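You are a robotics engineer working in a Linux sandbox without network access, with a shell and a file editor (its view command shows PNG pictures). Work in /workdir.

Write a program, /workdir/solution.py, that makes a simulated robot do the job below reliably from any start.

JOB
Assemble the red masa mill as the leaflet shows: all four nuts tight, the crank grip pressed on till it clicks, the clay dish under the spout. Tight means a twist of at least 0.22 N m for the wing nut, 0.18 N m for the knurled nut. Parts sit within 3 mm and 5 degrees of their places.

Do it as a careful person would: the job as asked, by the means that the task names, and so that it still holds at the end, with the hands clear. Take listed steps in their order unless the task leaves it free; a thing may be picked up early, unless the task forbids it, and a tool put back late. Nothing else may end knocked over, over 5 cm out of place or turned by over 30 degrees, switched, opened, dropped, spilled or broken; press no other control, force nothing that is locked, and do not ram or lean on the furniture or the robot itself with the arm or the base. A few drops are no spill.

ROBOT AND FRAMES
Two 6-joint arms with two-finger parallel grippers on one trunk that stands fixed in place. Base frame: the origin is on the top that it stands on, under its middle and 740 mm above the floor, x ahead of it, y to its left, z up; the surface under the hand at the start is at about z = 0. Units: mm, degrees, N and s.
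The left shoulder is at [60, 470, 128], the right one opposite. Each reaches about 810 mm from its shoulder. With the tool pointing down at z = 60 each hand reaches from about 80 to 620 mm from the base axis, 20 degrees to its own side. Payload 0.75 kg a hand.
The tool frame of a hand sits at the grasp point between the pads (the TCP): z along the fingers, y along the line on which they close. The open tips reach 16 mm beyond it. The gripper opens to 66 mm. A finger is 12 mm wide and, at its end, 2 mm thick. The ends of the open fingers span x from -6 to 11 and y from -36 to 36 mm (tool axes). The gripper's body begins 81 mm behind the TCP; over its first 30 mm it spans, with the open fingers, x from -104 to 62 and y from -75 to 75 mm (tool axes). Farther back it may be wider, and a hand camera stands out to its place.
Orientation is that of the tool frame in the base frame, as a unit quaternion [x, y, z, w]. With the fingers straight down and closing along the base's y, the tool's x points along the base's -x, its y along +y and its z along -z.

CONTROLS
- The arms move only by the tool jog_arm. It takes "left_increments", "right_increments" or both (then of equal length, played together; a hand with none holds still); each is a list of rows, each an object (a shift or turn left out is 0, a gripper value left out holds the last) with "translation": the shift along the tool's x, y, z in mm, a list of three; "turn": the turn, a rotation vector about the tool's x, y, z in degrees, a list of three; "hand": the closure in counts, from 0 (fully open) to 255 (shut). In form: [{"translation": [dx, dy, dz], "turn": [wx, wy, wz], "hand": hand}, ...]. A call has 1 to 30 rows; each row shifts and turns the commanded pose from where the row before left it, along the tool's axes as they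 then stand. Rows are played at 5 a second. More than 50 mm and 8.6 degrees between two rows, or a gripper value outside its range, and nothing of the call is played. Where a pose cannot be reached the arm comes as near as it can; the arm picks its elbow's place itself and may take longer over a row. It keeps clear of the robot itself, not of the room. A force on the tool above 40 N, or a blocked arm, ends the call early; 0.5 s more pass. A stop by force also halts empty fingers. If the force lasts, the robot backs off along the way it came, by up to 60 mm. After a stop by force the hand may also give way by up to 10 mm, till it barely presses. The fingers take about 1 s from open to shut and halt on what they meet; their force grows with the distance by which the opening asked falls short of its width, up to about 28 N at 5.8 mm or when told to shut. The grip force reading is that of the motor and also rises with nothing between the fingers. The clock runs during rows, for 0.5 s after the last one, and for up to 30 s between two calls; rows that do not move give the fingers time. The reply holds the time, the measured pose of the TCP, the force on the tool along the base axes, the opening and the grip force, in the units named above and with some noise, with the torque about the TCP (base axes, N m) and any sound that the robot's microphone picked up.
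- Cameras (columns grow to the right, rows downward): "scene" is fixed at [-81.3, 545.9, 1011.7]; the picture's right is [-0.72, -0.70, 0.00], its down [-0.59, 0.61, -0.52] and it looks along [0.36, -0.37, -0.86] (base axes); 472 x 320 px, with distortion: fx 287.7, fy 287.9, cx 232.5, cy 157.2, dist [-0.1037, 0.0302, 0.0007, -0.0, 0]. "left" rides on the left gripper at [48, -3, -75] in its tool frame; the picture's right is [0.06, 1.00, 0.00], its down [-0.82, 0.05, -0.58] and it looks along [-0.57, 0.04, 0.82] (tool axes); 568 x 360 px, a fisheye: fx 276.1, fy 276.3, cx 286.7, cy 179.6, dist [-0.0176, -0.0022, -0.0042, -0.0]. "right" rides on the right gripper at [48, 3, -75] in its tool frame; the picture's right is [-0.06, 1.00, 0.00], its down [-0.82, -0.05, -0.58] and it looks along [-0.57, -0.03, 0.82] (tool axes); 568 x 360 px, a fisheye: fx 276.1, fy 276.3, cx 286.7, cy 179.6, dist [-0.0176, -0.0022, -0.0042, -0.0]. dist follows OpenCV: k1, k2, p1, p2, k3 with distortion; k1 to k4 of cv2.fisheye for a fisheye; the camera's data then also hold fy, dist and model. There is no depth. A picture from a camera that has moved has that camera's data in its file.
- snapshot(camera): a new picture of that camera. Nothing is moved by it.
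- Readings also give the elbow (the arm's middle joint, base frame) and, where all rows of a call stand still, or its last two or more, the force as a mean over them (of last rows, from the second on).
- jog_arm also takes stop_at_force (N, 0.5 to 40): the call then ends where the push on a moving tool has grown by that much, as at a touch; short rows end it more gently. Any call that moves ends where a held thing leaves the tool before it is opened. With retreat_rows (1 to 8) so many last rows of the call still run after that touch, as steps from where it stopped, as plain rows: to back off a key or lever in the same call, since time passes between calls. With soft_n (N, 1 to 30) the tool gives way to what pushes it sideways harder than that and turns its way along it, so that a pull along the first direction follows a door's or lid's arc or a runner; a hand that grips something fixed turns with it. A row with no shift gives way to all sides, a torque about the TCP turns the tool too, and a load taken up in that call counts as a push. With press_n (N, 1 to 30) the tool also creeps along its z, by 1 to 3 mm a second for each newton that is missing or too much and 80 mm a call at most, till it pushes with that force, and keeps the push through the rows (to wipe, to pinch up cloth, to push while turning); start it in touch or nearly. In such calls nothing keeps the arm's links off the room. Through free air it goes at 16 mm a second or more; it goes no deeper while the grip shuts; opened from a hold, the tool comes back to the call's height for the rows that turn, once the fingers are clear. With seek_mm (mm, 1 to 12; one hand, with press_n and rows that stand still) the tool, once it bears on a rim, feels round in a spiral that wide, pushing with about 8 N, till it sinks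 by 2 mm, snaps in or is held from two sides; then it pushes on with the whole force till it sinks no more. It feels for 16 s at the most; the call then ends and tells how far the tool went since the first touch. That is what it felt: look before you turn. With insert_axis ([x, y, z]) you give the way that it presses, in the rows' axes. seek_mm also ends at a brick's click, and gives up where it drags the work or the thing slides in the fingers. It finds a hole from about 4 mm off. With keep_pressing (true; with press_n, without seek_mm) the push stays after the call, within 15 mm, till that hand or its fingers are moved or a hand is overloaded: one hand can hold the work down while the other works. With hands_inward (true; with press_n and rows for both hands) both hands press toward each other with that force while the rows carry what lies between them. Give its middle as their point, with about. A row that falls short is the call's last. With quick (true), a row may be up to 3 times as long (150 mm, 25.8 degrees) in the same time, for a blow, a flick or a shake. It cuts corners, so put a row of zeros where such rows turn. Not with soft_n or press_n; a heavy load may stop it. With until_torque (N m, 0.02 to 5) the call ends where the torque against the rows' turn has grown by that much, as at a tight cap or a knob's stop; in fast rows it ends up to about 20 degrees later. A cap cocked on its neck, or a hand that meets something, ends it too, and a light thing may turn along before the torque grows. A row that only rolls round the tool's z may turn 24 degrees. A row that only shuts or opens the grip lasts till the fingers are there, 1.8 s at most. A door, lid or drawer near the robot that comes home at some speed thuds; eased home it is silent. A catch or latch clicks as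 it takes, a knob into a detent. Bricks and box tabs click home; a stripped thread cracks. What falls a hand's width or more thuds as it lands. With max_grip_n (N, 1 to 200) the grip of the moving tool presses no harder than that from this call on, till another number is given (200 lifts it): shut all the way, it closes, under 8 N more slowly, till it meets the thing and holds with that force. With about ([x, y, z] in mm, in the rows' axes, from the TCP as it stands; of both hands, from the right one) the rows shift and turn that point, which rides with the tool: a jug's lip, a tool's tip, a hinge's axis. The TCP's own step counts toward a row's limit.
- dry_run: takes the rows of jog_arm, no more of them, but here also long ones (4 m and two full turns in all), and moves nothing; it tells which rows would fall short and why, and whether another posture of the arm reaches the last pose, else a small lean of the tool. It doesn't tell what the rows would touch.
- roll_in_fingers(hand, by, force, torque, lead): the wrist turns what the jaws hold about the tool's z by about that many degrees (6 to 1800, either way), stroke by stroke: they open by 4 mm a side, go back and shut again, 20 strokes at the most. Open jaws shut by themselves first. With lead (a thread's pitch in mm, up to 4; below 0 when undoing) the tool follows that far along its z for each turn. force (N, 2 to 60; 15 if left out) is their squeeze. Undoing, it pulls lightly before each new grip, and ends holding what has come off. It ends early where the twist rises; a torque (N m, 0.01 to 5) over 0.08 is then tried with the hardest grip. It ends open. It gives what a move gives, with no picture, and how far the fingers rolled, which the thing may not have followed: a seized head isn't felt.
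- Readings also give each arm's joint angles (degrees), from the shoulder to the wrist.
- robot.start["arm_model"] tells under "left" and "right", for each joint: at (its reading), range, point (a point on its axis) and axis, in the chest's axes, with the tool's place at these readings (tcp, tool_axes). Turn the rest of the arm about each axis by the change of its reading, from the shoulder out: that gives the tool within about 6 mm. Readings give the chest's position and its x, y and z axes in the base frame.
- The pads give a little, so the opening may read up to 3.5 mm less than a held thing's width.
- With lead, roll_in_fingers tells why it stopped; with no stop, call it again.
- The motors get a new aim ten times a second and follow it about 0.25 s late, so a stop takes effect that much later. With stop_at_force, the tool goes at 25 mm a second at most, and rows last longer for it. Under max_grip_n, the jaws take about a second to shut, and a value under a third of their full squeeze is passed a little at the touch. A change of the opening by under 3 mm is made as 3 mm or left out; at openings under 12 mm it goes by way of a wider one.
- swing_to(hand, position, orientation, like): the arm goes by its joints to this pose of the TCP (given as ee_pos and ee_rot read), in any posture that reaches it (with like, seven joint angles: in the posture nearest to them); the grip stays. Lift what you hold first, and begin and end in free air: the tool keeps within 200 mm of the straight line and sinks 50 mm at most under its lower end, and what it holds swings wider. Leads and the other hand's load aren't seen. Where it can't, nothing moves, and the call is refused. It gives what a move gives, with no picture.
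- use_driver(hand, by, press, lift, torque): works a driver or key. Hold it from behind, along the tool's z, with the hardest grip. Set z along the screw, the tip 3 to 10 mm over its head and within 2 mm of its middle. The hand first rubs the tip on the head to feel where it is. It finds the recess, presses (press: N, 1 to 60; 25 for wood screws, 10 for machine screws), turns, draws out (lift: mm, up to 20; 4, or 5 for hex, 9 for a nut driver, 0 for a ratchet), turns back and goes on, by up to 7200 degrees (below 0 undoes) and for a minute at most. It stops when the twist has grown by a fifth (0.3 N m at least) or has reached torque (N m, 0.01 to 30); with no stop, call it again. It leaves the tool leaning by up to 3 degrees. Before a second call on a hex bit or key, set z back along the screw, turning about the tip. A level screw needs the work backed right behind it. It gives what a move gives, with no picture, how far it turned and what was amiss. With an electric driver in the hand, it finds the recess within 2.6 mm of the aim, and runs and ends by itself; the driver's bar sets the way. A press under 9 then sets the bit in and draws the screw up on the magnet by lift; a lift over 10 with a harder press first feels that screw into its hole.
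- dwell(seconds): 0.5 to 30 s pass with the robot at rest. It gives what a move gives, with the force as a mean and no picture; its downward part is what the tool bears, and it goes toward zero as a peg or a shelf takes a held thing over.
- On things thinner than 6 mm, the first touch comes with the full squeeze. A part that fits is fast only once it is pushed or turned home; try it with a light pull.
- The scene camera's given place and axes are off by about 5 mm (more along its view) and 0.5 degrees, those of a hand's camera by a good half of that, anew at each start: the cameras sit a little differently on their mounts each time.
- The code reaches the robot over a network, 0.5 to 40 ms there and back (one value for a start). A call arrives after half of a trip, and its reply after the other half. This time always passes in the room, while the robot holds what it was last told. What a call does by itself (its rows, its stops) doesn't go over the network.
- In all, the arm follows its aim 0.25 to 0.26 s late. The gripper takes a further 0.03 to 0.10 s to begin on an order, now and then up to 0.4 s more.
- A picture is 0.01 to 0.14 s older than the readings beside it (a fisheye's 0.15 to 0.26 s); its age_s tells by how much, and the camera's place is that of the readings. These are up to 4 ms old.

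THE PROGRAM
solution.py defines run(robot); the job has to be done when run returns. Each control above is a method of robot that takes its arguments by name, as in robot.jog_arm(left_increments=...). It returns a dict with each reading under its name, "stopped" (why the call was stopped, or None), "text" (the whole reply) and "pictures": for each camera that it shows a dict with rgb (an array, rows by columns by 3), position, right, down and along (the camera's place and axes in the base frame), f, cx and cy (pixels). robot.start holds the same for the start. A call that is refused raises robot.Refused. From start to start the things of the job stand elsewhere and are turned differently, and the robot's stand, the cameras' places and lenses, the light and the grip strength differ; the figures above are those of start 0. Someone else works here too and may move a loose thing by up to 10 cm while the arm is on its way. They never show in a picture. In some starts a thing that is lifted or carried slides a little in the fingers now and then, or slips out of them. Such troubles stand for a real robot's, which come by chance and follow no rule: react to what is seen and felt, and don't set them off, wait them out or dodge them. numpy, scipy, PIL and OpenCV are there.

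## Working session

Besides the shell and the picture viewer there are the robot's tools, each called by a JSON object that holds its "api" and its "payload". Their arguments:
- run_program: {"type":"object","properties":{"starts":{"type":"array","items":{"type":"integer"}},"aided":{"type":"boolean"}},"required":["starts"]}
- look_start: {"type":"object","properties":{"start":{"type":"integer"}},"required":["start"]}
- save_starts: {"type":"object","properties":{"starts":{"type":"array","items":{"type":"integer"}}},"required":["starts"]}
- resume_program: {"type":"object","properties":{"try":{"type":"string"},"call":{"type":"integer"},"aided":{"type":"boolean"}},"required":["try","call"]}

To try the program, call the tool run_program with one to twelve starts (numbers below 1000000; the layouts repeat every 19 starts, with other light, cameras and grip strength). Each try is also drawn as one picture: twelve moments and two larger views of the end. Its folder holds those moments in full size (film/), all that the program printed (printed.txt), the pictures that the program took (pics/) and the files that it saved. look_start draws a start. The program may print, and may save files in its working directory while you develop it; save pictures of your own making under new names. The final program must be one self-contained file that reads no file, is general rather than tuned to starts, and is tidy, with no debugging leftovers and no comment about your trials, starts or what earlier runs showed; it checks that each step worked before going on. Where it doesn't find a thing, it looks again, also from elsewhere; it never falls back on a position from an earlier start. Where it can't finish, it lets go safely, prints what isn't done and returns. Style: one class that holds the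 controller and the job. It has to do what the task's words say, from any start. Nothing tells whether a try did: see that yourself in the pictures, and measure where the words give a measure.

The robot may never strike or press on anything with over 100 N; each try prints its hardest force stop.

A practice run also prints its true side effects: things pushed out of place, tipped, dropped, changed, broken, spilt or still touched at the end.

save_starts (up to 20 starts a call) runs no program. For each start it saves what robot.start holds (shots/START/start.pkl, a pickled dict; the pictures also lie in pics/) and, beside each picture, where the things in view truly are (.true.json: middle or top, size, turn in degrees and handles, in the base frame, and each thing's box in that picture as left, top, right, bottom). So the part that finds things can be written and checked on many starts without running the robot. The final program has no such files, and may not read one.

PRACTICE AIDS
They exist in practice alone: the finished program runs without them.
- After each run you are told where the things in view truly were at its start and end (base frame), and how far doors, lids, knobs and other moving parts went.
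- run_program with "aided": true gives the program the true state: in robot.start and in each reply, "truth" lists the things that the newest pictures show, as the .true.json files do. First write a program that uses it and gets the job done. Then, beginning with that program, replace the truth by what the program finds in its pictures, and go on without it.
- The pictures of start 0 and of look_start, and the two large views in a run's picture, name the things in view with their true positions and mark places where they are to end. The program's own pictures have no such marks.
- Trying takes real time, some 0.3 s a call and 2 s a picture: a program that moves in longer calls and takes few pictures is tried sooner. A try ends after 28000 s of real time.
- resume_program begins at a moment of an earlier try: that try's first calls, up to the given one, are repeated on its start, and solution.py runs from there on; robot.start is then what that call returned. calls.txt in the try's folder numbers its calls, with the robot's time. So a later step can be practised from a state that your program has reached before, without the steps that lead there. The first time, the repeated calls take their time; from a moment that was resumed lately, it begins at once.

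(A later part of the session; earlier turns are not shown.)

View /workdir/v/m.png

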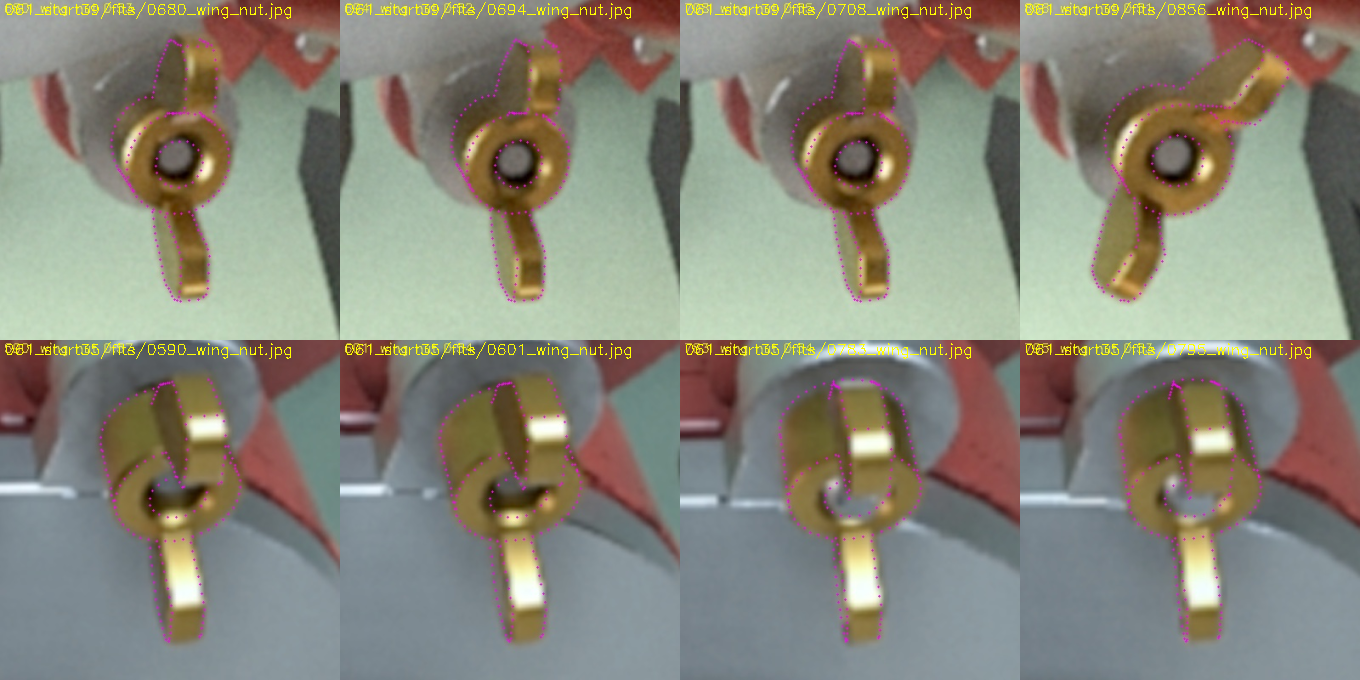

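```bash
cd /workdir; wc -l src/*.py; cat src/g_job.py | head -420
```

```text
   126 src/a_math.py
   111 src/b_shape.py
   232 src/c_view.py
   187 src/d_arm.py
   231 src/e_parts.py
    85 src/f_plan.py
  1246 src/g_job.py
  2218 total


# ----------------------------------------------------------------------------------------------
# The controller and the job.
# ----------------------------------------------------------------------------------------------

ROOMY = 16.0      # mm kept clear around a hand that travels
TALLEST = 200.0   # nothing on the table is higher; the hands stay above it till they have seen the table
FAR = 40.0        # gaps wider than this count alike
CROWDED = 25.0    # a neighbour that is nearer than this may be in the fingers' way
FAINT = 0.23      # the share of its edges that has to show of a part that is known to be there
WALLS = 720, 672  # x of the wall ahead and y of the one to the left
LEAFLET = 535, 110     # the leaflet leans in the corner beyond this
TABLE = (40, -420), (700, 660)     # the part of the table that the hands can reach
ON_TABLE = spread(3, 3, 1.5, 0.4, 0.4, 4)   # the doubt about a part that was just found,
IN_HAND = spread(1.5, 1.5, 1.5, 2, 2, 3)    # about one that was just taken,
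SEATED = spread(0.5, 0.5, 0.7, 0.3, 0.3, 2)   # and about one that was just fitted


class Trouble(Exception):
    """A step did not go as it should."""


@dataclasses.dataclass
class Way:
    """How an arm takes a thing from its start to its seat or, if not final, to a better spot on the table."""

    cost: float
    arm: Arm = None
    thing: Thing = None
    grip: Grip = None
    start: np.ndarray = None
    goal: np.ndarray = None
    approach: np.ndarray = None     # where it comes from, as a shift from the goal
    drop: float = 0                 # how far over the goal it is let go
    final: bool = True

    def __lt__(self, other):
        return self.cost < other.cost


def span(a, b):
    """Roughly how far a hand's parts move between two poses."""
    return max(np.linalg.norm(a[:3, 3] - b[:3, 3]), 4.5 * np.linalg.norm(rotation_vector(inverse(a) @ b)) / DEG)


def fixture_gaps(points):
    """How far points are from the robot's pole, the walls and the leaflet."""
    x, y, z = points.T
    leaflet = np.max([0.9 * (LEAFLET[0] - x) + 0.44 * z, LEAFLET[1] - y, z - 275], axis=0)
    return np.min([np.hypot(x + 10, y) - 45, WALLS[0] - x, WALLS[1] - y, leaflet], axis=0)


def resting(place, doubt):
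    """A doubt along the base's axes, for a part at this place; on its side it may also have rolled."""
    return seen_from(place, doubt) + spread(0, 0, 0, 0, 0, 12 * on_its_side(place))


def closure(width):
    return int(round(255 * (1 - np.clip(width / OPEN, 0, 1))))


class MillAssembler:
    def __init__(self, robot):
        self.robot, self.reply = robot, robot.start
        self.left, self.right = self.arms = [Arm(side, robot.start) for side in ('left', 'right')]
        self.things = make_things()
        self.named = {thing.name: thing for thing in self.things}
        self.mill = self.named['mill']
        self.belief = Belief([(arm, name) for arm in self.arms for name in ('offsets', 'mount', 'bias')]
                             + [(thing, 'place') for thing in self.things])
        self.floor, self.heard, self.draw = TALLEST, '', np.random.default_rng(0)

    def other(self, arm):
        return self.right if arm is self.left else self.left

    # Moving ------------------------------------------------------------------------------------

    def order(self, control, **arguments):
        self.reply = getattr(self.robot, control)(**arguments)
        self.heard += str(self.reply.get('heard', ''))
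        for arm in self.arms:
            arm.read(self.reply)
        return self.reply

    def take_over(self, arm, aim=None):
        """Sets the arm's command, by default to where the arm stands, so that later rows start from a known pose."""
        aim = arm.idle_aim() if aim is None else aim
        tool = arm.forward(aim)
        self.order('swing_to', hand=arm.side, position=tool[:3, 3].tolist(),
                   orientation=Rotation.from_matrix(tool[:3, :3]).as_quat().tolist(), like=np.insert(aim, 2, 0).tolist())
        arm.aim = aim

    @staticmethod
    def rows(arm, aims):
        """The rows that lead the command through these joint aims."""
        rows, tools = [], [arm.forward(aim) for aim in [arm.aim, *aims]]
        for a, b in zip(tools, tools[1:]):
            count = int(span(a, b) // 38) + 1
            for i in range(count):
                step = to_twist(inverse(between(a, b, i / count)) @ between(a, b, (i + 1) / count))
                rows.append({'translation': step[:3].tolist(), 'turn': (step[3:] / DEG).tolist()})
        return rows

    def play(self, arm, aims, width=None, rest=0, **options):
        rows = self.rows(arm, aims) + [{'translation': [0, 0, 0]} for _ in range(rest)]
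        if width is not None:
            rows[0]['hand'] = closure(width)
        arm.aim = aims[-1] if len(aims) else arm.aim
        for first in range(0, len(rows), 30):
            reply = self.order('jog_arm', **{arm.side + '_increments': rows[first:first + 30]}, **options)
            if reply['stopped'] or 'out of reach' in reply['text']:
                self.take_over(arm)
                raise Trouble(f"the {arm.side} arm stopped: {reply['stopped'] or 'out of reach'}")

    def glide(self, arm, way, pace, rest=0, lead=None, led=1):
        """Follows joint waypoints at a pace in mm a row, leading each joint by its friction and sag.

        With a lead the tool is taken to be in touch, so that falling short teaches nothing about the sag.
        Joints whose entry in led is 0 are not led by their friction."""
        way = np.array([arm.joints, *way])
        tools = [arm.forward(joints) for joints in way]
        lengths = np.array([span(a, b) + 1e-3 for a, b in zip(tools, tools[1:])])
        middles = np.cumsum(lengths) - lengths / 2
        limits = np.r_[np.broadcast_to(pace, len(lengths)), 5, 5]
        paces = np.sqrt((limits ** 2 + 16 * abs(middles[:, None] - np.r_[middles, 0, lengths.sum()])).min(1))
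        clock = np.r_[0, np.cumsum(lengths / paces)]
        times = np.linspace(0, clock[-1], int(np.ceil(clock[-1])) + 1)
        samples = np.transpose([np.interp(times, clock, column) for column in way.T])
        extra = np.zeros(6) if lead is None else lead
        sag, play = arm.lags(arm.joints)
        side, aims = np.clip((arm.aim - arm.joints - sag) / play, -1, 1), []
        for before, joints in zip(samples, samples[1:]):
            side, (sag, play) = np.clip(side + (joints - before) / 0.06, -1, 1), arm.lags(joints)
            aims.append(joints + sag + side * play * led + extra)
        self.play(arm, aims, rest=rest)
        if lead is None:
            arm.sag = arm.sag + 0.25 * np.clip(way[-1] - arm.joints, -1, 1) * (abs(side) == 1)

    @staticmethod
    def line(arm, start, end):
        """Joint waypoints along a straight line; None where some of it is out of reach."""
        count = int(span(start, end) // 8) + 1
        way = [arm.joints_for(between(start, end, (i + 1) / count), 0) for i in range(count)]
        return None if any(joints is None for joints in way) else way

    def slide(self, arm, tool, pace=10, **options):
        way = self.line(arm, arm.tool(), tool)
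        if way is None:
            raise Trouble(f'the {arm.side} arm cannot reach along its way')
        self.glide(arm, way, pace, **options)

    def set_fingers(self, arm, width):
        self.play(arm, [], width, rest=1)

    # Keeping clear -----------------------------------------------------------------------------

    def obstacles(self, arm, without=(), more=()):
        clouds = [carry(thing.where(), thing.fine) for thing in self.things
                  if thing.place is not None and thing.holder is not arm and thing not in without]
        clouds += [] if self.other(arm) in without else [self.other(arm).cloud(self.other(arm).joints)]
        return cKDTree(np.vstack([*clouds, *more]), balanced_tree=False, compact_nodes=False)

    @staticmethod
    def room(obstacles, points, limit=FAR):
        return np.minimum(obstacles.query(points, distance_upper_bound=limit)[0], fixture_gaps(points)).clip(max=limit)

    def hand_gap(self, arm, obstacles, joints, width, step=4, limit=FAR):
        """The room around the hand and arm. Fingertips need less of it than the rest."""
        cloud = hand_cloud(round(width), step)
        points = carry(arm.tool(joints), cloud)
        gaps = np.minimum(self.room(obstacles, points, limit), points[:, 2] - self.floor)
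        gaps += np.clip(cloud[:, 2] / 2, 0, 6) * (gaps > 1.8)
        return min(gaps.min(), self.room(obstacles, arm.links(joints)[:24], limit + 35).min() - 35)

    def load_gap(self, arm, obstacles, joints):
        if arm.load is None:
            return FAR
        points = carry(arm.tool(joints) @ arm.load.place, arm.load.coarse)
        return min(self.room(obstacles, points).min(), points[:, 2].min())

    def gaps(self, arm, obstacles, joints, width):
        return np.array([self.hand_gap(arm, obstacles, joints, width, limit=ROOMY + 3), self.load_gap(arm, obstacles, joints)])

    def leg(self, arm, obstacles, joints, width, way):
        """Waypoints along a straight line, each with its room, until there is enough room or the line is blocked."""
        start, widest, steps = arm.tool(joints), self.gaps(arm, obstacles, joints, width), []
        for distance in range(6, 260, 6):
            joints = arm.joints_for(shifted(start, way * distance), 0)
            if joints is None:
                break
            gaps = self.gaps(arm, obstacles, joints, width)
            if (gaps < np.where(widest > 4, 2.2, np.minimum(widest - 2, 0))).any():
                break
            steps.append((joints, gaps.min()))
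            widest[0] = max(widest[0], gaps[0] - 1)
            if gaps.min() >= ROOMY:
                break
        return steps

    def way_out(self, arm, obstacles, joints, width):
        """Waypoints from a tight place to where there is room to travel; None if there is no such way."""
        first, start = self.gaps(arm, obstacles, joints, width), arm.tool(joints)
        if first.min() >= ROOMY:
            return []
        back, home = -start[:3, 2], unit((arm.shoulder - start[:3, 3]) * (1, 1, 0))
        corners = [[]] if first.min() > 6 else []
        for way in [UP] if first[1] < 6 else [UP, back] if arm.load else [back, UP]:
            steps = self.leg(arm, obstacles, joints, width, way)
            if steps and steps[-1][1] >= ROOMY:
                return [step[0] for step in steps]
            corners = [steps[:end] for end in range(len(steps), 0, -3) if steps[end - 1][1] > 6][:3] + corners
        ways = UP + home, home, *(UP / 2 + direction(heading(home) + turn) for turn in (70, -70, 140, -140))
        for steps, way in itertools.product(corners or [[]], ways):
            steps = steps + self.leg(arm, obstacles, steps[-1][0] if steps else joints, width, unit(way))
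            if steps and steps[-1][1] >= ROOMY:
                return [step[0] for step in steps]
        return None

    def crossing(self, arm, obstacles, start, end, width):
        """Waypoints and their room on the straight way between two postures; None if it is not clear."""
        count = int(max(span(arm.forward(start), arm.forward(end)), 6 * abs(end - start).max()) // 15) + 1
        way, gaps = np.linspace(start, end, count + 1)[1:], []
        for joints in way:
            gaps.append(min(self.hand_gap(arm, obstacles, joints, width, 8), self.load_gap(arm, obstacles, joints)))
            if gaps[-1] < ROOMY - 3 or joints[4] < 8:
                return None
        return list(zip(way, gaps))

    def route(self, arm, obstacles, start, end, width):
        """A clear way between two roomy postures: straight, else the shortest over raised, drawn-in or shaken ones."""
        stops = [start, end]
        crossing = functools.lru_cache(None)(lambda i, j: self.crossing(arm, obstacles, stops[i], stops[j], width))
        if crossing(0, 1):
            return crossing(0, 1)
        for shake, share, up, inward in itertools.product((0, 15), (0, 0.5, 1), (10, 40, 80, 140, 210), (0, 70, 150)):
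            joints = start + share * (end - start) + self.draw.normal(0, shake, 6) * (1, 0, 0, 1, 1, 1)
            wrist = arm.links(joints)[0] - arm.shoulder
            moved = wrist + UP * up - inward * unit(wrist * (1, 1, 0))
            joints = arm.joints_for(shifted(arm.tool(joints), moved * min(1, 580 / np.linalg.norm(moved)) - wrist))
            if joints is not None and self.crossing(arm, obstacles, joints, joints, width):
                stops.append(joints)
        lengths = (abs(np.array(stops)[:, None] - stops) * (3, 3, 2, 1, 1, 1)).max(2) + 10
        while (after := dijkstra(lengths, indices=1, return_predecessors=True)[1])[0] >= 0:
            legs = [(0, after[0])]
            while crossing(*legs[-1]):
                if legs[-1][1] == 1:
                    return [point for leg in legs for point in crossing(*leg)]
                legs.append((legs[-1][1], after[legs[-1][1]]))
            lengths[legs[-1]] = lengths[legs[-1][::-1]] = np.inf
        return None

    def leave(self, arm):
        """Takes a hand out of a tight place; where no way out is clear, it first backs off a little."""
        for _ in range(5):
            out = self.way_out(arm, self.obstacles(arm), arm.joints, arm.width)
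            if out is not None:
                return self.glide(arm, out, 12) if out else None
            self.slide(arm, shifted(arm.tool(), 9 * unit(UP - arm.tool()[:3, 2] * (arm.load is None))), 6)
        raise Trouble(f'the {arm.side} hand finds no way out')

    def travel(self, arm, tool, width=None, rest=1):
        """Takes the tool to a pose anywhere, clear of everything that is known."""
        if width is not None and abs(width - arm.width) > 3:
            self.leave(arm)
            self.set_fingers(arm, width)
        obstacles, goal = self.obstacles(arm), arm.joints_for(tool, 0)
        if goal is None or self.hand_gap(arm, obstacles, goal, arm.width) < 1.5:
            raise Trouble(f'the {arm.side} arm cannot reach its goal')
        out, back = (self.way_out(arm, obstacles, joints, arm.width) for joints in (arm.joints, goal))
        middle = None
        if out is not None and back is not None:
            middle = self.route(arm, obstacles, ([arm.joints] + out)[-1], ([goal] + back)[-1], arm.width)
        if middle is None:
            raise Trouble(f'the {arm.side} arm finds no clear way')
        way = out + [joints for joints, _ in middle] + ([goal] + back)[-2::-1]
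        self.glide(arm, way, [12] * len(out) + [np.clip(gap, 12, 34) for _, gap in middle] + [12] * len(back), rest)
        arm.bias = np.eye(4)
        self.belief.reset((arm, 'bias'), spread(0.6, 0.6, 0.6, 0.15, 0.15, 0.15))

    # Seeing ------------------------------------------------------------------------------------

    def snapshot(self, arm):
        """A picture with the arm, joints and opening that it was taken with."""
        picture = self.robot.snapshot(camera=arm.side)['pictures'][arm.side]
        arm.joints = arm.matched(arm.joints, 0.5, camera_pose(picture) @ inverse(arm.given_mount), 0.02)
        return picture, arm, arm.joints, arm.width

    @staticmethod
    def view(snapshot):
        picture, arm, joints, width = snapshot
        view = View(picture, arm, joints)
        for polygon in finger_covers(width):
            view.cover(carry(inverse(arm.mount), polygon))
        return view

    @staticmethod
    def arm_terms(arm, joints, frame, sign):
        """How the arm's errors move its tool, as a twist in this frame."""
        return [((arm, 'offsets'), sign * adjoint(inverse(frame)) @ arm.twists(joints + arm.offsets)),
                ((arm, 'bias'), sign * adjoint(inverse(frame) @ arm.tool(joints)))]

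    def dependence(self, view, thing):
        """How all the unknowns move a thing as this view shows it."""
        arm, place = view.arm, thing.where()
        terms = [((thing, 'place'), np.eye(6)), ((arm, 'mount'), -adjoint(inverse(place) @ view.eye()))]
        terms += self.arm_terms(arm, view.joints, place, -1)
        if thing.holder:
            terms += self.arm_terms(thing.holder, thing.holder.joints, place, 1)
        return self.belief.dependence(terms)

    def hiders(self, view, thing):
        """The shapes, in the camera's frame, that may stand before a thing."""
        eye, into, other = view.eye()[:3, 3], inverse(view.eye()), self.other(view.arm)
        way = thing.where()[:3, 3] - eye
        hiders = [(hand_shape(round(other.width)), into @ other.tool())]
        for near in self.things:
            if near is not thing and near.place is not None:
                off = near.where()[:3, 3] - eye
                if np.linalg.norm(off - way * np.clip(off @ way / (way @ way), 0, 1)) < near.size + thing.size:
                    hiders.append((near.shape, into @ near.where()))
        return hiders

    def locate(self, view, thing, least=0.35):
        """Looks for a thing where it is believed to be, and improves all beliefs if it is seen there."""
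        expected, dependence = inverse(view.eye()) @ thing.where(), self.dependence(view, thing)
        fit = view.fit(thing.shape, expected, self.belief.doubt(dependence), self.hiders(view, thing))
        if fit is None or fit.support < least or self.belief.surprise(dependence, *fit.evidence(expected)) > 5:
            return None
        self.belief.update(dependence, *fit.evidence(expected))
        return fit

    def look(self, arms, things):
        """Takes a picture with each hand and returns the things that were seen."""
        views = [self.view(self.snapshot(arm)) for arm in arms]
        return {thing for thing in things for view in views if self.locate(view, thing)}

    def believe(self, thing, place, doubt, holder=None):
        if thing.holder:
            thing.holder.load = None
        thing.place, thing.holder = place, holder
        if holder:
            holder.load = thing
        self.belief.reset((thing, 'place'), doubt)

    @staticmethod
    def viewpoint(arm, target, distance, azimuth, lean, roll=0):
        """The tool pose whose camera has the target at this distance, ahead of the fingertips."""
        sight = unit((-0.3, 0, 0.95))
        axes = tool_axes(azimuth, lean) @ rotation(sight * roll * DEG)
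        return pose(target - axes @ (arm.mount[:3, 3] + sight * distance), axes)

    def bearing(self, arm, point):
        return heading(point - arm.shoulder)

    def park(self, arm):
        home = pose(arm.shoulder * (1, 1, 0) + 260 * direction(-15 * np.sign(arm.shoulder[1])) + UP * 290,
                    tool_axes(-15 * np.sign(arm.shoulder[1]), 20))
        if span(arm.tool(), home) > 30:
            self.travel(arm, home, rest=0)

    # Searching ---------------------------------------------------------------------------------

    @staticmethod
    def nearest(views, point, count):
        """The views that show a point from closest by."""
        showing = [view for view in views if view.shows(carry(inverse(view.eye()), [point]))[0]]
        return sorted(showing, key=lambda view: np.linalg.norm(view.eye()[:3, 3] - point))[:count]

    def support(self, views, thing):
        """How well the nearest views bear out that a thing is about where it is believed to be."""
        doubt = resting(thing.place, spread(1.5, 1.5, 0.3, 0.1, 0.1, 6 if on_its_side(thing.place) else 2))
        fits = [view.fit(thing.shape, inverse(view.eye()) @ thing.place, doubt, self.hiders(view, thing), 2)
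                for view in self.nearest(views, thing.place[:3, 3] + UP * 15, 3)]
        return np.mean([fit.support for fit in fits if fit] or [0])

    def put(self, thing, place):
        """Takes a thing to stand here, with whatever still rides on it, and returns them all."""
        self.believe(thing, place, ON_TABLE if place is None else resting(place, ON_TABLE))
        riders = [rider for rider in self.things if rider.stand and rider.stand[0] == thing.name]
        for rider in riders:
            self.believe(rider, None if place is None else place @ rider.stand[1], ON_TABLE)
        return [thing] + riders

    def search(self, snapshots, things, low, high):
        """Seeks things on a patch of the table, the most telling first, and returns those not found."""
        views = [self.view(snapshot) for snapshot in snapshots]
        for thing in things:
            self.put(thing, None)
        known = [carry(thing.place, thing.fine) for thing in self.things if thing.place is not None and not thing.holder]
        for view, points in itertools.product(views, known):
            view.blot(carry(inverse(view.eye()), points))
        plan = Plan(views, low, high)
        plan.free[(plan.places > np.add(LEAFLET, 12)).all(2)] = 0
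        for points in known:
            plan.strike(points[points[:, 2] < 45])
        for thing in sorted(things, key=lambda thing: TELLING.index(thing.name)):
            rated = [(score + np.mean([self.support(views, each) for each in self.put(thing, place)])
                      - 0.1 * sum(np.linalg.norm(place[:3, 3] - miss) < 12 for miss in thing.misses), place)
                     for rest in (thing.poses if thing.way else thing.poses[:1]) for score, place in plan.candidates(thing, rest, 4)]
            rating, place = max(rated, key=lambda entry: entry[0])
            for each in self.put(thing, place if rating > 1.05 else None):
                if each.place is not None:
                    for view in self.nearest(views, place[:3, 3] + UP * 15, 3):
                        self.locate(view, each)
                    plan.strike(carry(each.place, each.fine))
        return [thing for thing in things if thing.place is None]

    # Calibrating -------------------------------------------------------------------------------

    def learn_mount(self, snapshot):
        """The fingers show in their own camera's picture and tell how it sits on the hand."""
        picture, arm, joints, width = snapshot
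        dependence, expected = self.belief.dependence([((arm, 'mount'), -adjoint(arm.mount))]), inverse(arm.mount)
        fit = View(picture, arm, joints).fit(finger_edges(width), expected, self.belief.doubt(dependence))
        if fit and fit.support > 0.6:
            self.belief.update(dependence, *fit.evidence(expected))

    def doubt_arms(self, share):
        for arm in self.arms:
```

```bash
cd /workdir; sed -n 420,840p src/g_job.py
```

```text
        for arm in self.arms:
            self.belief.reset((arm, 'offsets'), np.diag(share * np.array([1.3, 0.5, 0.5, 3, 3, 3])) ** 2)
            self.belief.reset((arm, 'mount'), share ** 2 * spread(2.5, 2.5, 4, 0.3, 0.3, 0.3))

    def learn_from_mill(self, snapshot):
        arm = snapshot[1]
        self.belief.reset((arm, 'bias'), spread(0.3, 0.3, 0.3, 0.08, 0.08, 0.08))
        fit = self.locate(self.view(snapshot), self.mill, 0.45)
        arm.bias = np.eye(4)
        return fit

    def photograph(self, arm, target, distance, turn=0, leans=(-10, 5, 20, 35), roll=0):
        """A snapshot of the target from the nearest viewpoint like this that has room; None if none has."""
        obstacles = self.obstacles(arm)
        for farther, lean in itertools.product((0, 30, 60, 100, 140), leans):
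            tool = self.viewpoint(arm, target, distance + farther, self.bearing(arm, target) + turn, lean, roll)
            joints = arm.joints_for(tool, 6)
            if joints is not None and self.hand_gap(arm, obstacles, joints, OPEN, 8) > ROOMY + 4:
                self.travel(arm, tool, OPEN, rest=2)
                return self.snapshot(arm)
        return None

    def survey(self):
        """Pictures of the whole table, from above."""
        targets = {self.right: [(220, -60), (370, -90), (540, -160), (350, -290), (190, -270)],
                   self.left: [(440, 520), (260, 470), (440, 300), (250, 260), (230, 70), (380, 110)]}
        snapshots = []
        for arm in (self.right, self.left):
            self.park(self.other(arm))
            snapshots += [self.photograph(arm, np.array([*target, 0.0]), 310) for target in targets[arm]]
        return [snapshot for snapshot in snapshots if snapshot]

    def find_mill(self, snapshots):
        """The mill is the largest red patch."""
        patches = []
        for snapshot in snapshots:
            red, green, blue = np.moveaxis(cv2.blur(np.asarray(snapshot[0]['rgb'], np.float32), (3, 3)) + 8, 2, 0)
            mask = (red > 1.4 * green) & (red > 1.3 * blue) & (green < 1.3 * blue)
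            _, _, stats, middles = cv2.connectedComponentsWithStats(mask.astype(np.uint8))
            patches += [(area, middle, snapshot) for area, middle in zip(stats[1:, 4], middles[1:])]
        for _, middle, snapshot in sorted(patches, key=lambda patch: -patch[0])[:4]:
            view, fits = self.view(snapshot), []
            spot = view.spot(middle, 65)
            for yaw in (0, 12, -12):
                self.believe(self.mill, upright(*spot[:2], 0, yaw), spread(15, 15, 0.01, 0.01, 0.01, 4))
                doubt = self.belief.doubt(self.dependence(view, self.mill))
                fit = view.fit(self.mill.shape, inverse(view.eye()) @ self.mill.place, doubt, keep=10)
                fits += [fit] if fit else []
            best = max(fits, key=lambda fit: fit.support, default=None)
            if best and best.support > 0.45:
                place = view.eye() @ best.place
                self.believe(self.mill, upright(*place[:2, 3], 0, yaw_of(place)), spread(20, 20, 0.01, 0.01, 0.01, 4))
                self.belief.update(self.dependence(view, self.mill), *best.evidence(inverse(view.eye()) @ self.mill.place))
                return
        raise Trouble('the mill is not in sight')

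    def calibrate(self, snapshots):
        """Finds each arm's joint and camera errors from pictures of the mill, which is bolted down."""
        looks = {self.left: [(260, 35, 25, 40), (260, -20, 30, -45), (250, 10, 0, 85), (250, 10, 5, -80), (280, 15, 42, 0),
                             (230, 20, 0, 0)],
                 self.right: [(340, 0, 35, 0), (320, -25, 40, 35), (320, 20, 40, -40), (330, 0, 35, 80), (330, 0, 35, -80),
                              (400, -5, 45, 0)]}
        for arm in self.arms:
            self.park(self.other(arm))
            for distance, turn, lean, roll in looks[arm]:
                snapshot = self.photograph(arm, carry(self.mill.place, (0, 0, 80)), distance, turn, (lean, lean + 8), roll)
                if snapshot:
                    snapshots.append(snapshot)
                    self.learn_from_mill(snapshot)
        for share in (0.5, 0.3):
            self.doubt_arms(share)
            self.belief.reset((self.mill, 'place'), spread(3, 3, 0.01, 0.01, 0.01, 0.5))
            for arm in self.arms:
                for snapshot in [snapshot for snapshot in snapshots if snapshot[1] is arm][:3]:
                    self.learn_mount(snapshot)
            seen = [snapshot[1] for snapshot in snapshots if self.learn_from_mill(snapshot)]
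        if min(seen.count(arm) for arm in self.arms) < 4:
            raise Trouble('the mill does not show clearly enough')
        self.doubt_arms(0)
        self.belief.reset((self.mill, 'place'), np.zeros((6, 6)))

    def get_ready(self):
        for arm in self.arms:
            self.take_over(arm)
        self.doubt_arms(1)
        snapshots = self.survey()
        for arm in self.arms:
            self.learn_mount(next(snapshot for snapshot in snapshots if snapshot[1] is arm))
        self.find_mill(snapshots)
        self.calibrate(snapshots)
        self.search(snapshots, [thing for thing in self.things[1:] if not thing.stand], *TABLE)
        self.floor = 0

    # Choosing grips ----------------------------------------------------------------------------

    def strain(self, arm, obstacles, tool, width):
        """What speaks against a tool pose: little room and awkward joints. Infinite where it cannot be."""
        joints = arm.joints_for(tool, 4)
        gap = 0 if joints is None else self.hand_gap(arm, obstacles, joints, width, 3, 12)
        if gap < 2.5:
            return np.inf
        return 250 / gap ** 2 - 1.7 + (joints[3] / 70) ** 2 + (joints[5] / 130) ** 4 + (37 / joints[2]) ** 4 + (22 / joints[4]) ** 4

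    def approach(self, obstacles, thing, place, final):
        """The shift that frees a thing from a place: up, over all that is beside it and through it, or out from under the spout."""
        if final and thing.name == 'dish':
            return self.mill.place[:3, :3] @ (-62, 0, ROOMY + 3)
        points = np.vstack([carry(place, thing.fine), place[:3, 3]])
        beside = cKDTree(points[:, :2]).query(obstacles.data[:, :2], distance_upper_bound=12)[0] < 12
        return UP * (max(obstacles.data[beside & (obstacles.data[:, 2] < 260), 2].max(initial=0) - place[2, 3], 0) + ROOMY)

    def landing(self, arm, obstacles, tool, width, approach, drop):
        """The strain of setting a thing down, and how far above its goal it has to be let go."""
        if arm.joints_for(shifted(tool, approach)) is None:
            return np.inf, 0
        worst, best = 0, (np.inf, 0)
        for distance in np.r_[np.arange(0, drop + 1, 4), np.arange(drop + 6, np.linalg.norm(approach), 8)][::-1]:
            worst = max(worst, self.strain(arm, obstacles, shifted(tool, distance * unit(approach)), width + 7))
            if worst == np.inf:
                break
            best = min(best, (worst + distance / 4, distance)) if distance <= drop else best
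        return best

    def choose(self, arm, thing, start, goals, final, limit):
        """The best way, if any costs less than a limit, for an arm to take a thing from its start to one of the goals."""
        obstacles, best, landings = self.obstacles(arm, [thing, self.other(arm)]), Way(limit), {}
        approach, lift = self.approach(obstacles, thing, goals[0], final), self.approach(obstacles, thing, start, False) + 12 * UP
        takes = [(grip.cost + self.strain(arm, obstacles, start @ grip.tool, grip.width + 12), grip)
                 for grip in thing.grips if grip.cost < limit]
        for cost, grip in sorted(takes, key=lambda take: take[0]):
            if cost >= best.cost:
                break
            if arm.joints_for(shifted(start @ grip.tool, lift), 4) is None:
                continue
            way = best
            for goal in goals:
                key = np.round(goal @ grip.tool + 1e-4, 2).tobytes()
                if key not in landings:
                    landings[key] = self.landing(arm, obstacles, goal @ grip.tool, grip.width, approach, thing.drop * final)
                way = min(way, Way(cost + landings[key][0], arm, thing, grip, start, goal, approach, landings[key][1], final))
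            if way is not best and self.way_out(arm, obstacles, arm.joints_for(start @ grip.tool), grip.width + 12) is not None:
                best = way
        return best

    def seat_of(self, thing, height=0):
        """Where a part belongs, or a place straight over that."""
        return self.named[thing.onto].place @ thing.seat @ upright(0, 0, height, thing.turn)

    @staticmethod
    def lying(thing):
        """Where a thing lies, taken as resting squarely on its support; a round one as not turned about its axis."""
        rest = min(thing.poses, key=lambda rest: abs(tilt_of(rest) - tilt_of(thing.place)))
        yaw = heading(thing.place[:3, 2]) + 90 if on_its_side(rest) else yaw_of(thing.place) * bool(thing.period)
        return upright(*thing.place[:2, 3], thing.stand[1][2, 3] if thing.stand else thing.rest, yaw) @ rest

    def squared(self, thing):
        """The same at the height at which it was seen, which makes up for the arm's own error."""
        return pose(thing.place[:3, 3], self.lying(thing)[:3, :3])

    @staticmethod
    def ease(arm, grips, spot):
        """The cost of the first grip from above that an arm can reach on a thing at a spot."""
        return next((grip.cost for grip in grips
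                     if spot[2] @ grip.tool[:, 2] < -0.4 and arm.joints_for(spot @ grip.tool, 5) is not None), np.inf)

    def restaging(self, arm, thing, rest, goals, best):
        """A better way, if there is one, by which an arm first puts a thing in a resting pose on a free spot.

        From there the left hand has to get it to one of the goals, or from its side to its feet. With no goals it stays."""
        obstacles, start, spots = self.obstacles(arm, [thing, self.other(arm)]), self.lying(thing), []
        takes = [grip for grip in thing.grips if self.strain(arm, obstacles, start @ grip.tool, grip.width + 12) < 30]
        centred = shifted(rest, -carry(rest, thing.coarse).mean(0) * (1, 1, 0))
        period, step = (360, 40) if on_its_side(rest) else (thing.period, 20)
        for x, y, yaw in itertools.product(range(200, 330, step), range(-160, 340, step), range(0, period or 1, 30) if takes else ()):
            spot = upright(x, y, 0, yaw) @ centred
            room = self.room(obstacles, carry(spot, thing.coarse), 50).min()
            if room > (12 if goals else CROWDED):
                cost = self.ease(arm, takes if thing.period else thing.grips, spot) + self.ease(self.left, thing.grips, spot)
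                spots.append((cost - room / 10 + np.hypot(x - 250, y) / 100, spot))
        for _, spot in sorted(spots, key=lambda spot: spot[0])[:60:3]:
            way = self.choose(arm, thing, start, [spun(spot, turn) for turn in ((0,) if thing.period else ROUND)], False, best.cost - 4)
            if way.arm and goals:
                final = thing.name == 'spindle' or not on_its_side(rest)
                ends = goals if final else [upright(*spot[:2, 3], 0, turn) for turn in ROUND]
                onward = self.choose(self.left, thing, spot, ends, final, best.cost - way.cost - 3)
                way = dataclasses.replace(way, cost=way.cost + onward.cost + 3) if onward.arm else onward
            if way.arm:
                best = way
                if best.cost < 12 + thing.drop / 4 + min(grip.cost for grip in takes) + 10 * on_its_side(rest):
                    break
        return best

    def clearing(self, thing):
        """The best way to take a loose neighbour away from a part that the fingers cannot get at."""
        surface = cKDTree(carry(thing.place, thing.fine))
        gaps = {near: surface.query(carry(near.place, near.fine))[0].min() for near in self.things[2:]
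                if near is not thing and near.place is not None and not near.seated and not near.stand}
        for near, arm in itertools.product(sorted(gaps, key=gaps.get), self.arms):
            if gaps[near] < CROWDED and (way := self.restaging(arm, near, near.poses[0], [], Way(np.inf))).arm:
                return way
        raise Trouble(f'no hand can bring the {thing.name} to its place')

    def plan(self, thing):
        """The best way to bring a part to its seat: by either hand, or by way of a better spot on the table."""
        thing.turn = 0
        goals, best = [spun(self.seat_of(thing, thing.perch), turn) for turn in thing.turns], Way(np.inf)
        if thing.name == 'crank':
            goals = [min(goals, key=lambda goal: abs(yaw_of(inverse(self.mill.place @ CRANK_PLACE) @ goal)))]
        for arm, handicap in zip(self.arms, (0, 3)):
            if best.cost > 8 + best.drop / 4 and (tilt_of(thing.place) < 30 or thing.name == 'spindle'):
                way = self.choose(arm, thing, self.lying(thing), goals, True, np.inf)
                best = min(best, dataclasses.replace(way, cost=way.cost + handicap))
        for arm in self.arms:
            if best.final and best.cost > 12 + best.drop / 4 and thing.name != 'spindle':
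                best = self.restaging(arm, thing, thing.poses[0], goals, best)
        for arm in self.arms:
            if best.arm is None and tilt_of(thing.place) > 30:
                best = self.restaging(arm, thing, min(thing.poses, key=lambda rest: abs(rest[2, 2])), goals, best)
        if best.arm is None:
            return self.clearing(thing)
        thing.turn = yaw_of(inverse(self.seat_of(thing)) @ best.goal) * best.final
        return best

    # Taking ------------------------------------------------------------------------------------

    def steer(self, arm, point, target, within, tries=6):
        """Corrects with few joints until this point of the tool is close to a target."""
        for _ in range(tries):
            at = carry(arm.tool(), point)
            if np.linalg.norm((target - at) * (1, 1, 0.5)) < within:
                break
            turns = np.linalg.pinv(arm.levers(arm.joints, at).T * (1, 1, 0.3, 0, 1, 0)) @ (target - at)
            self.glide(arm, [arm.joints + turns * (1, 1, 0.3, 0, 1, 0)], 3, rest=1)

    def settle(self, arm, tool, point, within=0.5, tries=6):
        """Moves to a pose, with most care for this point of the tool."""
        if span(arm.tool(), tool) > 3:
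            self.slide(arm, tool, 6, rest=1)
        self.steer(arm, point, carry(tool, point), within, tries)

    def orient(self, view, thing, fit, turns, beyond=0):
        """Turns the belief about a thing to where its edges beyond a radius match the picture best."""
        scores, hiders, doubt = {}, self.hiders(view, thing), spread(0.2, 0.2, 0.2, 0.05, 0.05, 0.05)
        for turn in turns:
            place = spun(fit.place, turn)
            points, tangents = view.visible(thing.shape, place, hiders)
            far = np.hypot(*points.T[:2]) >= beyond
            if far.sum() >= 12:
                scores[turn] = view.refine(points[far], tangents[far], place, place, doubt, (3, 2.5)).support
        best = max(scores, key=lambda turn: sum(score * np.exp(-(turn - at) ** 2 / 2) for at, score in scores.items()), default=0)
        thing.place = spun(thing.place, yaw_of(inverse(thing.where()) @ view.eye() @ spun(fit.place, best)))

    def sight(self, arm, thing):
        """A close look at a thing on the table; True if it is about where it was believed to be."""
        view = self.view(self.snapshot(arm))
        self.put(thing, self.squared(thing))
        fit = self.locate(view, thing)
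        if fit and thing.name in ('grinding plate', 'worm') and not on_its_side(thing.place):
            self.orient(view, thing, fit, range(-45, 45, 3))
            self.put(thing, thing.place)
            self.locate(view, thing)
        return bool(fit)

    def hover(self, arm, tool, width):
        """A pose on the way in to a tool pose, from which the camera sees what the fingers will meet."""
        obstacles = self.obstacles(arm)
        out = self.way_out(arm, obstacles, arm.joints_for(tool, 0), width)
        if not out:
            raise Trouble(f'the {arm.side} hand finds no way in')
        last = arm.tool(out[-1])
        farther = shifted(tool, 42 * unit(last[:3, 3] - tool[:3, 3]))
        joints = arm.joints_for(farther)
        return farther if len(out) < 7 and joints is not None and self.hand_gap(arm, obstacles, joints, width) > ROOMY else last

    def close_in(self, arm, tool, width):
        """From the hover over a thing: goes in and shuts the fingers on it; on a flat one, with the tips on the table."""
        self.settle(arm, shifted(tool, 14 * unit(arm.tool()[:3, 3] - tool[:3, 3])), PINCH[:3, 3], 1.5)
        self.settle(arm, tool, PINCH[:3, 3], 0.9, 14)
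        if carry(tool, FINGER)[:, 2].min() < 3.5:
            self.slide(arm, raised(tool, -4.5), 3, rest=1, lead=np.zeros(6))
        self.set_fingers(arm, 0)
        if not -5 < arm.width - width < 4 or arm.width < 0.5:
            raise Trouble(f'the {arm.side} fingers closed to {arm.width} mm, not to {width} mm')

    def allow_for_slip(self, views, thing):
        """If a held part shows poorly, tries out how it may have slid down and swung between the fingers."""
        tool, hiders = thing.holder.tool(), [self.hiders(view, thing) for view in views]

        def rating(place):
            fits = [view.fit(thing.shape, inverse(view.eye()) @ tool @ place, IN_HAND, others, 2) for view, others in zip(views, hiders)]
            return np.mean([fit.support for fit in fits if fit] or [0])

        if (unmoved := rating(thing.place)) < 0.42:
            places = [PINCH @ pose((0, 0, 0), rotation((0, swing * DEG, 0))) @ pose(-slide * tool[2, :3] * (1, 0, 1))
                      @ inverse(PINCH) @ thing.place for slide in range(-5, 21, 5) for swing in range(-21, 22, 7)]
            place = max(places, key=rating)
            if rating(place) > max(unmoved + 0.12, 0.4):
                self.believe(thing, place, 2 * IN_HAND, thing.holder)

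    def grasp(self, thing, way):
        """Takes hold of a thing, lifts it a little and looks how it is held."""
        arm, tool = way.arm, self.squared(thing) @ way.grip.tool
        self.close_in(arm, tool, way.grip.width)
        off = inverse(arm.tool()) @ tool
        self.believe(thing, pose(off[:3, 3] * (1, 0, 1), off[:3, :3]) @ inverse(way.grip.tool), IN_HAND, arm)
        thing.stand, thing.rest = None, 0
        self.slide(arm, raised(arm.tool(), 24), 6, rest=2)
        view = self.view(self.snapshot(arm))
        self.allow_for_slip([view], thing)
        if not self.locate(view, thing, FAINT):
            raise Trouble(f'the {thing.name} does not show in the hand')

    def let_go(self, arm, thing, place, doubt):
        self.set_fingers(arm, min(arm.width + 8, OPEN))
        self.believe(thing, place, doubt)

    def set_down(self, arm, thing, spot):
        self.travel(arm, raised(spot, 24) @ inverse(thing.place))
        self.look([arm], [thing])
        self.slide(arm, raised(spot, -1) @ inverse(thing.place), 5, rest=1, lead=np.zeros(6))
        self.let_go(arm, thing, spot, resting(spot, ON_TABLE))
        thing.rest = carry(spot, thing.fine)[:, 2].min()
        self.leave(arm)

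    def find(self, arm, thing):
        """Looks again for a thing that is not where it was: first around there, then all over the table."""
        sought = self.named[thing.stand[0]] if thing.stand else thing
        if thing.place is not None:
            spot = thing.where()[:3, 3] * (1, 1, 0)
            snapshots = [self.photograph(arm, spot, 290, turn) for turn in (-20, 20)]
            if not self.search([snapshot for snapshot in snapshots if snapshot], [sought], spot[:2] - 180, spot[:2] + 180):
                return
        if self.search(self.survey(), [sought], *TABLE):
            raise Trouble(f'the {thing.name} is nowhere to be seen')

    def take(self, way):
        """Goes for a thing, which ends in the hand unless it has been moved."""
        arm, thing, width = way.arm, way.thing, way.grip.width + 12
        thing.way = way
        self.park(self.other(arm))
        self.travel(arm, self.hover(arm, way.start @ way.grip.tool, width), width, rest=2)
        if not self.sight(arm, thing):
            thing.misses += (thing.place[:3, 3],)
            self.find(arm, thing)
        elif span(way.start, self.lying(thing)) < 35:
            self.grasp(thing, way)

    def fetch(self, thing):
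        """Gets a part into the hand that will fit it. A grip that came to nothing before is taken less readily."""
        if thing.way and not thing.holder:
            thing.grips = [grip._replace(cost=grip.cost + 2 * (span(grip.tool, thing.way.grip.tool) < 100)) for grip in thing.grips]
        for _ in range(10):
            for arm in self.arms:
                if arm.load and not arm.load.way.final:
                    self.set_down(arm, arm.load, arm.load.way.goal)
            if thing.holder:
                return thing.holder
            if thing.place is None:
                self.find(self.left, thing)
            self.take(self.plan(thing))
        raise Trouble(f'the {thing.name} does not stay where it is seen')

    # Fitting -----------------------------------------------------------------------------------

    def offset(self, thing):
        """A part's place as seen from its seat."""
        return inverse(self.seat_of(thing)) @ thing.where()

    def watch(self, arm, thing):
        """Sends the free hand to where its camera sees a held part from the side as it goes to its seat."""
        holder, lookouts = thing.holder, []
        places = [self.seat_of(thing, height) for height in (0, *thing.gates)]
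        tools = [place @ inverse(thing.place) for place in places]
        postures = [holder.joints_for(tool, 0) for tool in tools]
        obstacles = self.obstacles(arm, more=[holder.cloud(joints) for joints in postures if joints is not None])
        target = np.mean([carry(place, thing.coarse.mean(0)) for place in places], axis=0)
        target = (target + carry(self.mill.place, (0, 0, 150))) / 2
        for distance, turn, lean in itertools.product((230, 260, 290, 340, 400), (0, 20, -20, 40, -40), (45, 35, 25)):
            tool = self.viewpoint(arm, target, distance, self.bearing(arm, target) + turn, lean)
            joints = arm.joints_for(tool, 6)
            if joints is not None and self.hand_gap(arm, obstacles, joints, OPEN, 8) > ROOMY + 8:
                eye = carry(inverse(tools[-1]) @ tool, arm.mount[:3, 3])
                hidden = hand_shape(round(holder.width)).hides(carry(thing.place, thing.coarse), eye).mean()
                lookouts.append((4 * hidden + distance / 100 + abs(turn) / 50 - lean / 40, tool))
        if not lookouts:
            raise Trouble(f'the {arm.side} hand has no room to watch from')
        self.travel(arm, min(lookouts, key=lambda lookout: lookout[0])[1], OPEN)

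    def check_hold(self, arm, thing):
        """Looks with both hands at the mill and at the held part, which may have shifted in the fingers."""
        views = [self.view(self.snapshot(each)) for each in (arm, self.other(arm))]
        crank = self.named['crank']
        base = crank if crank.seated and thing.onto != 'mill' else self.named[thing.onto]
        self.belief.loosen((arm, 'bias'), spread(0.3, 0.3, 0.3, 0.05, 0.05, 0.05))
        if base is not self.mill:
            self.belief.loosen((base, 'place'), spread(0.6, 0.6, 0.2, 0.4, 0.4, 1) if base is crank else spread(0.1, 0.1, 0.1, 0.15, 0.15, 1))
        for known, view in itertools.product(dict.fromkeys([self.mill, base]), views):
            self.locate(view, known)
        if base is crank:
            self.align_spindle()
        self.allow_for_slip(views, thing)
        for shift, least in ((0.3, 0.33), (2.5, FAINT)):
            self.belief.loosen((thing, 'place'), shift ** 2 * spread(1, 1, 1, 1.7, 1.7, 1.7))
            near, far = (self.locate(view, thing, least) for view in views)
            if far and thing.name == 'upper plate':
                self.orient(views[1], thing, far, np.arange(-6, 6.1, 0.5), beyond=75)
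            if near:
                return
        if not far:
            raise Trouble(f'the {thing.name} does not show in the hand')

    def align_spindle(self):
        """The spindle has play in its bushes; it runs from the lower one through the hub of the crank."""
        spindle = self.named['spindle']
        seat = self.seat_of(spindle)
        axis = unit(carry(self.named['crank'].place, (0, 0, 7)) - seat[:3, 3])
        spindle.place = pose(seat[:3, 3], rotation(np.cross(seat[:3, 2], axis)) @ seat[:3, :3])

    def carrying(self, thing, height, aside=(0, 0, 0)):
        """The tool pose that holds a part at a height over its seat, shifted aside (mm) and turned (degrees)."""
        return self.seat_of(thing, height) @ upright(*aside[:2], 0, aside[2]) @ inverse(thing.place)
```

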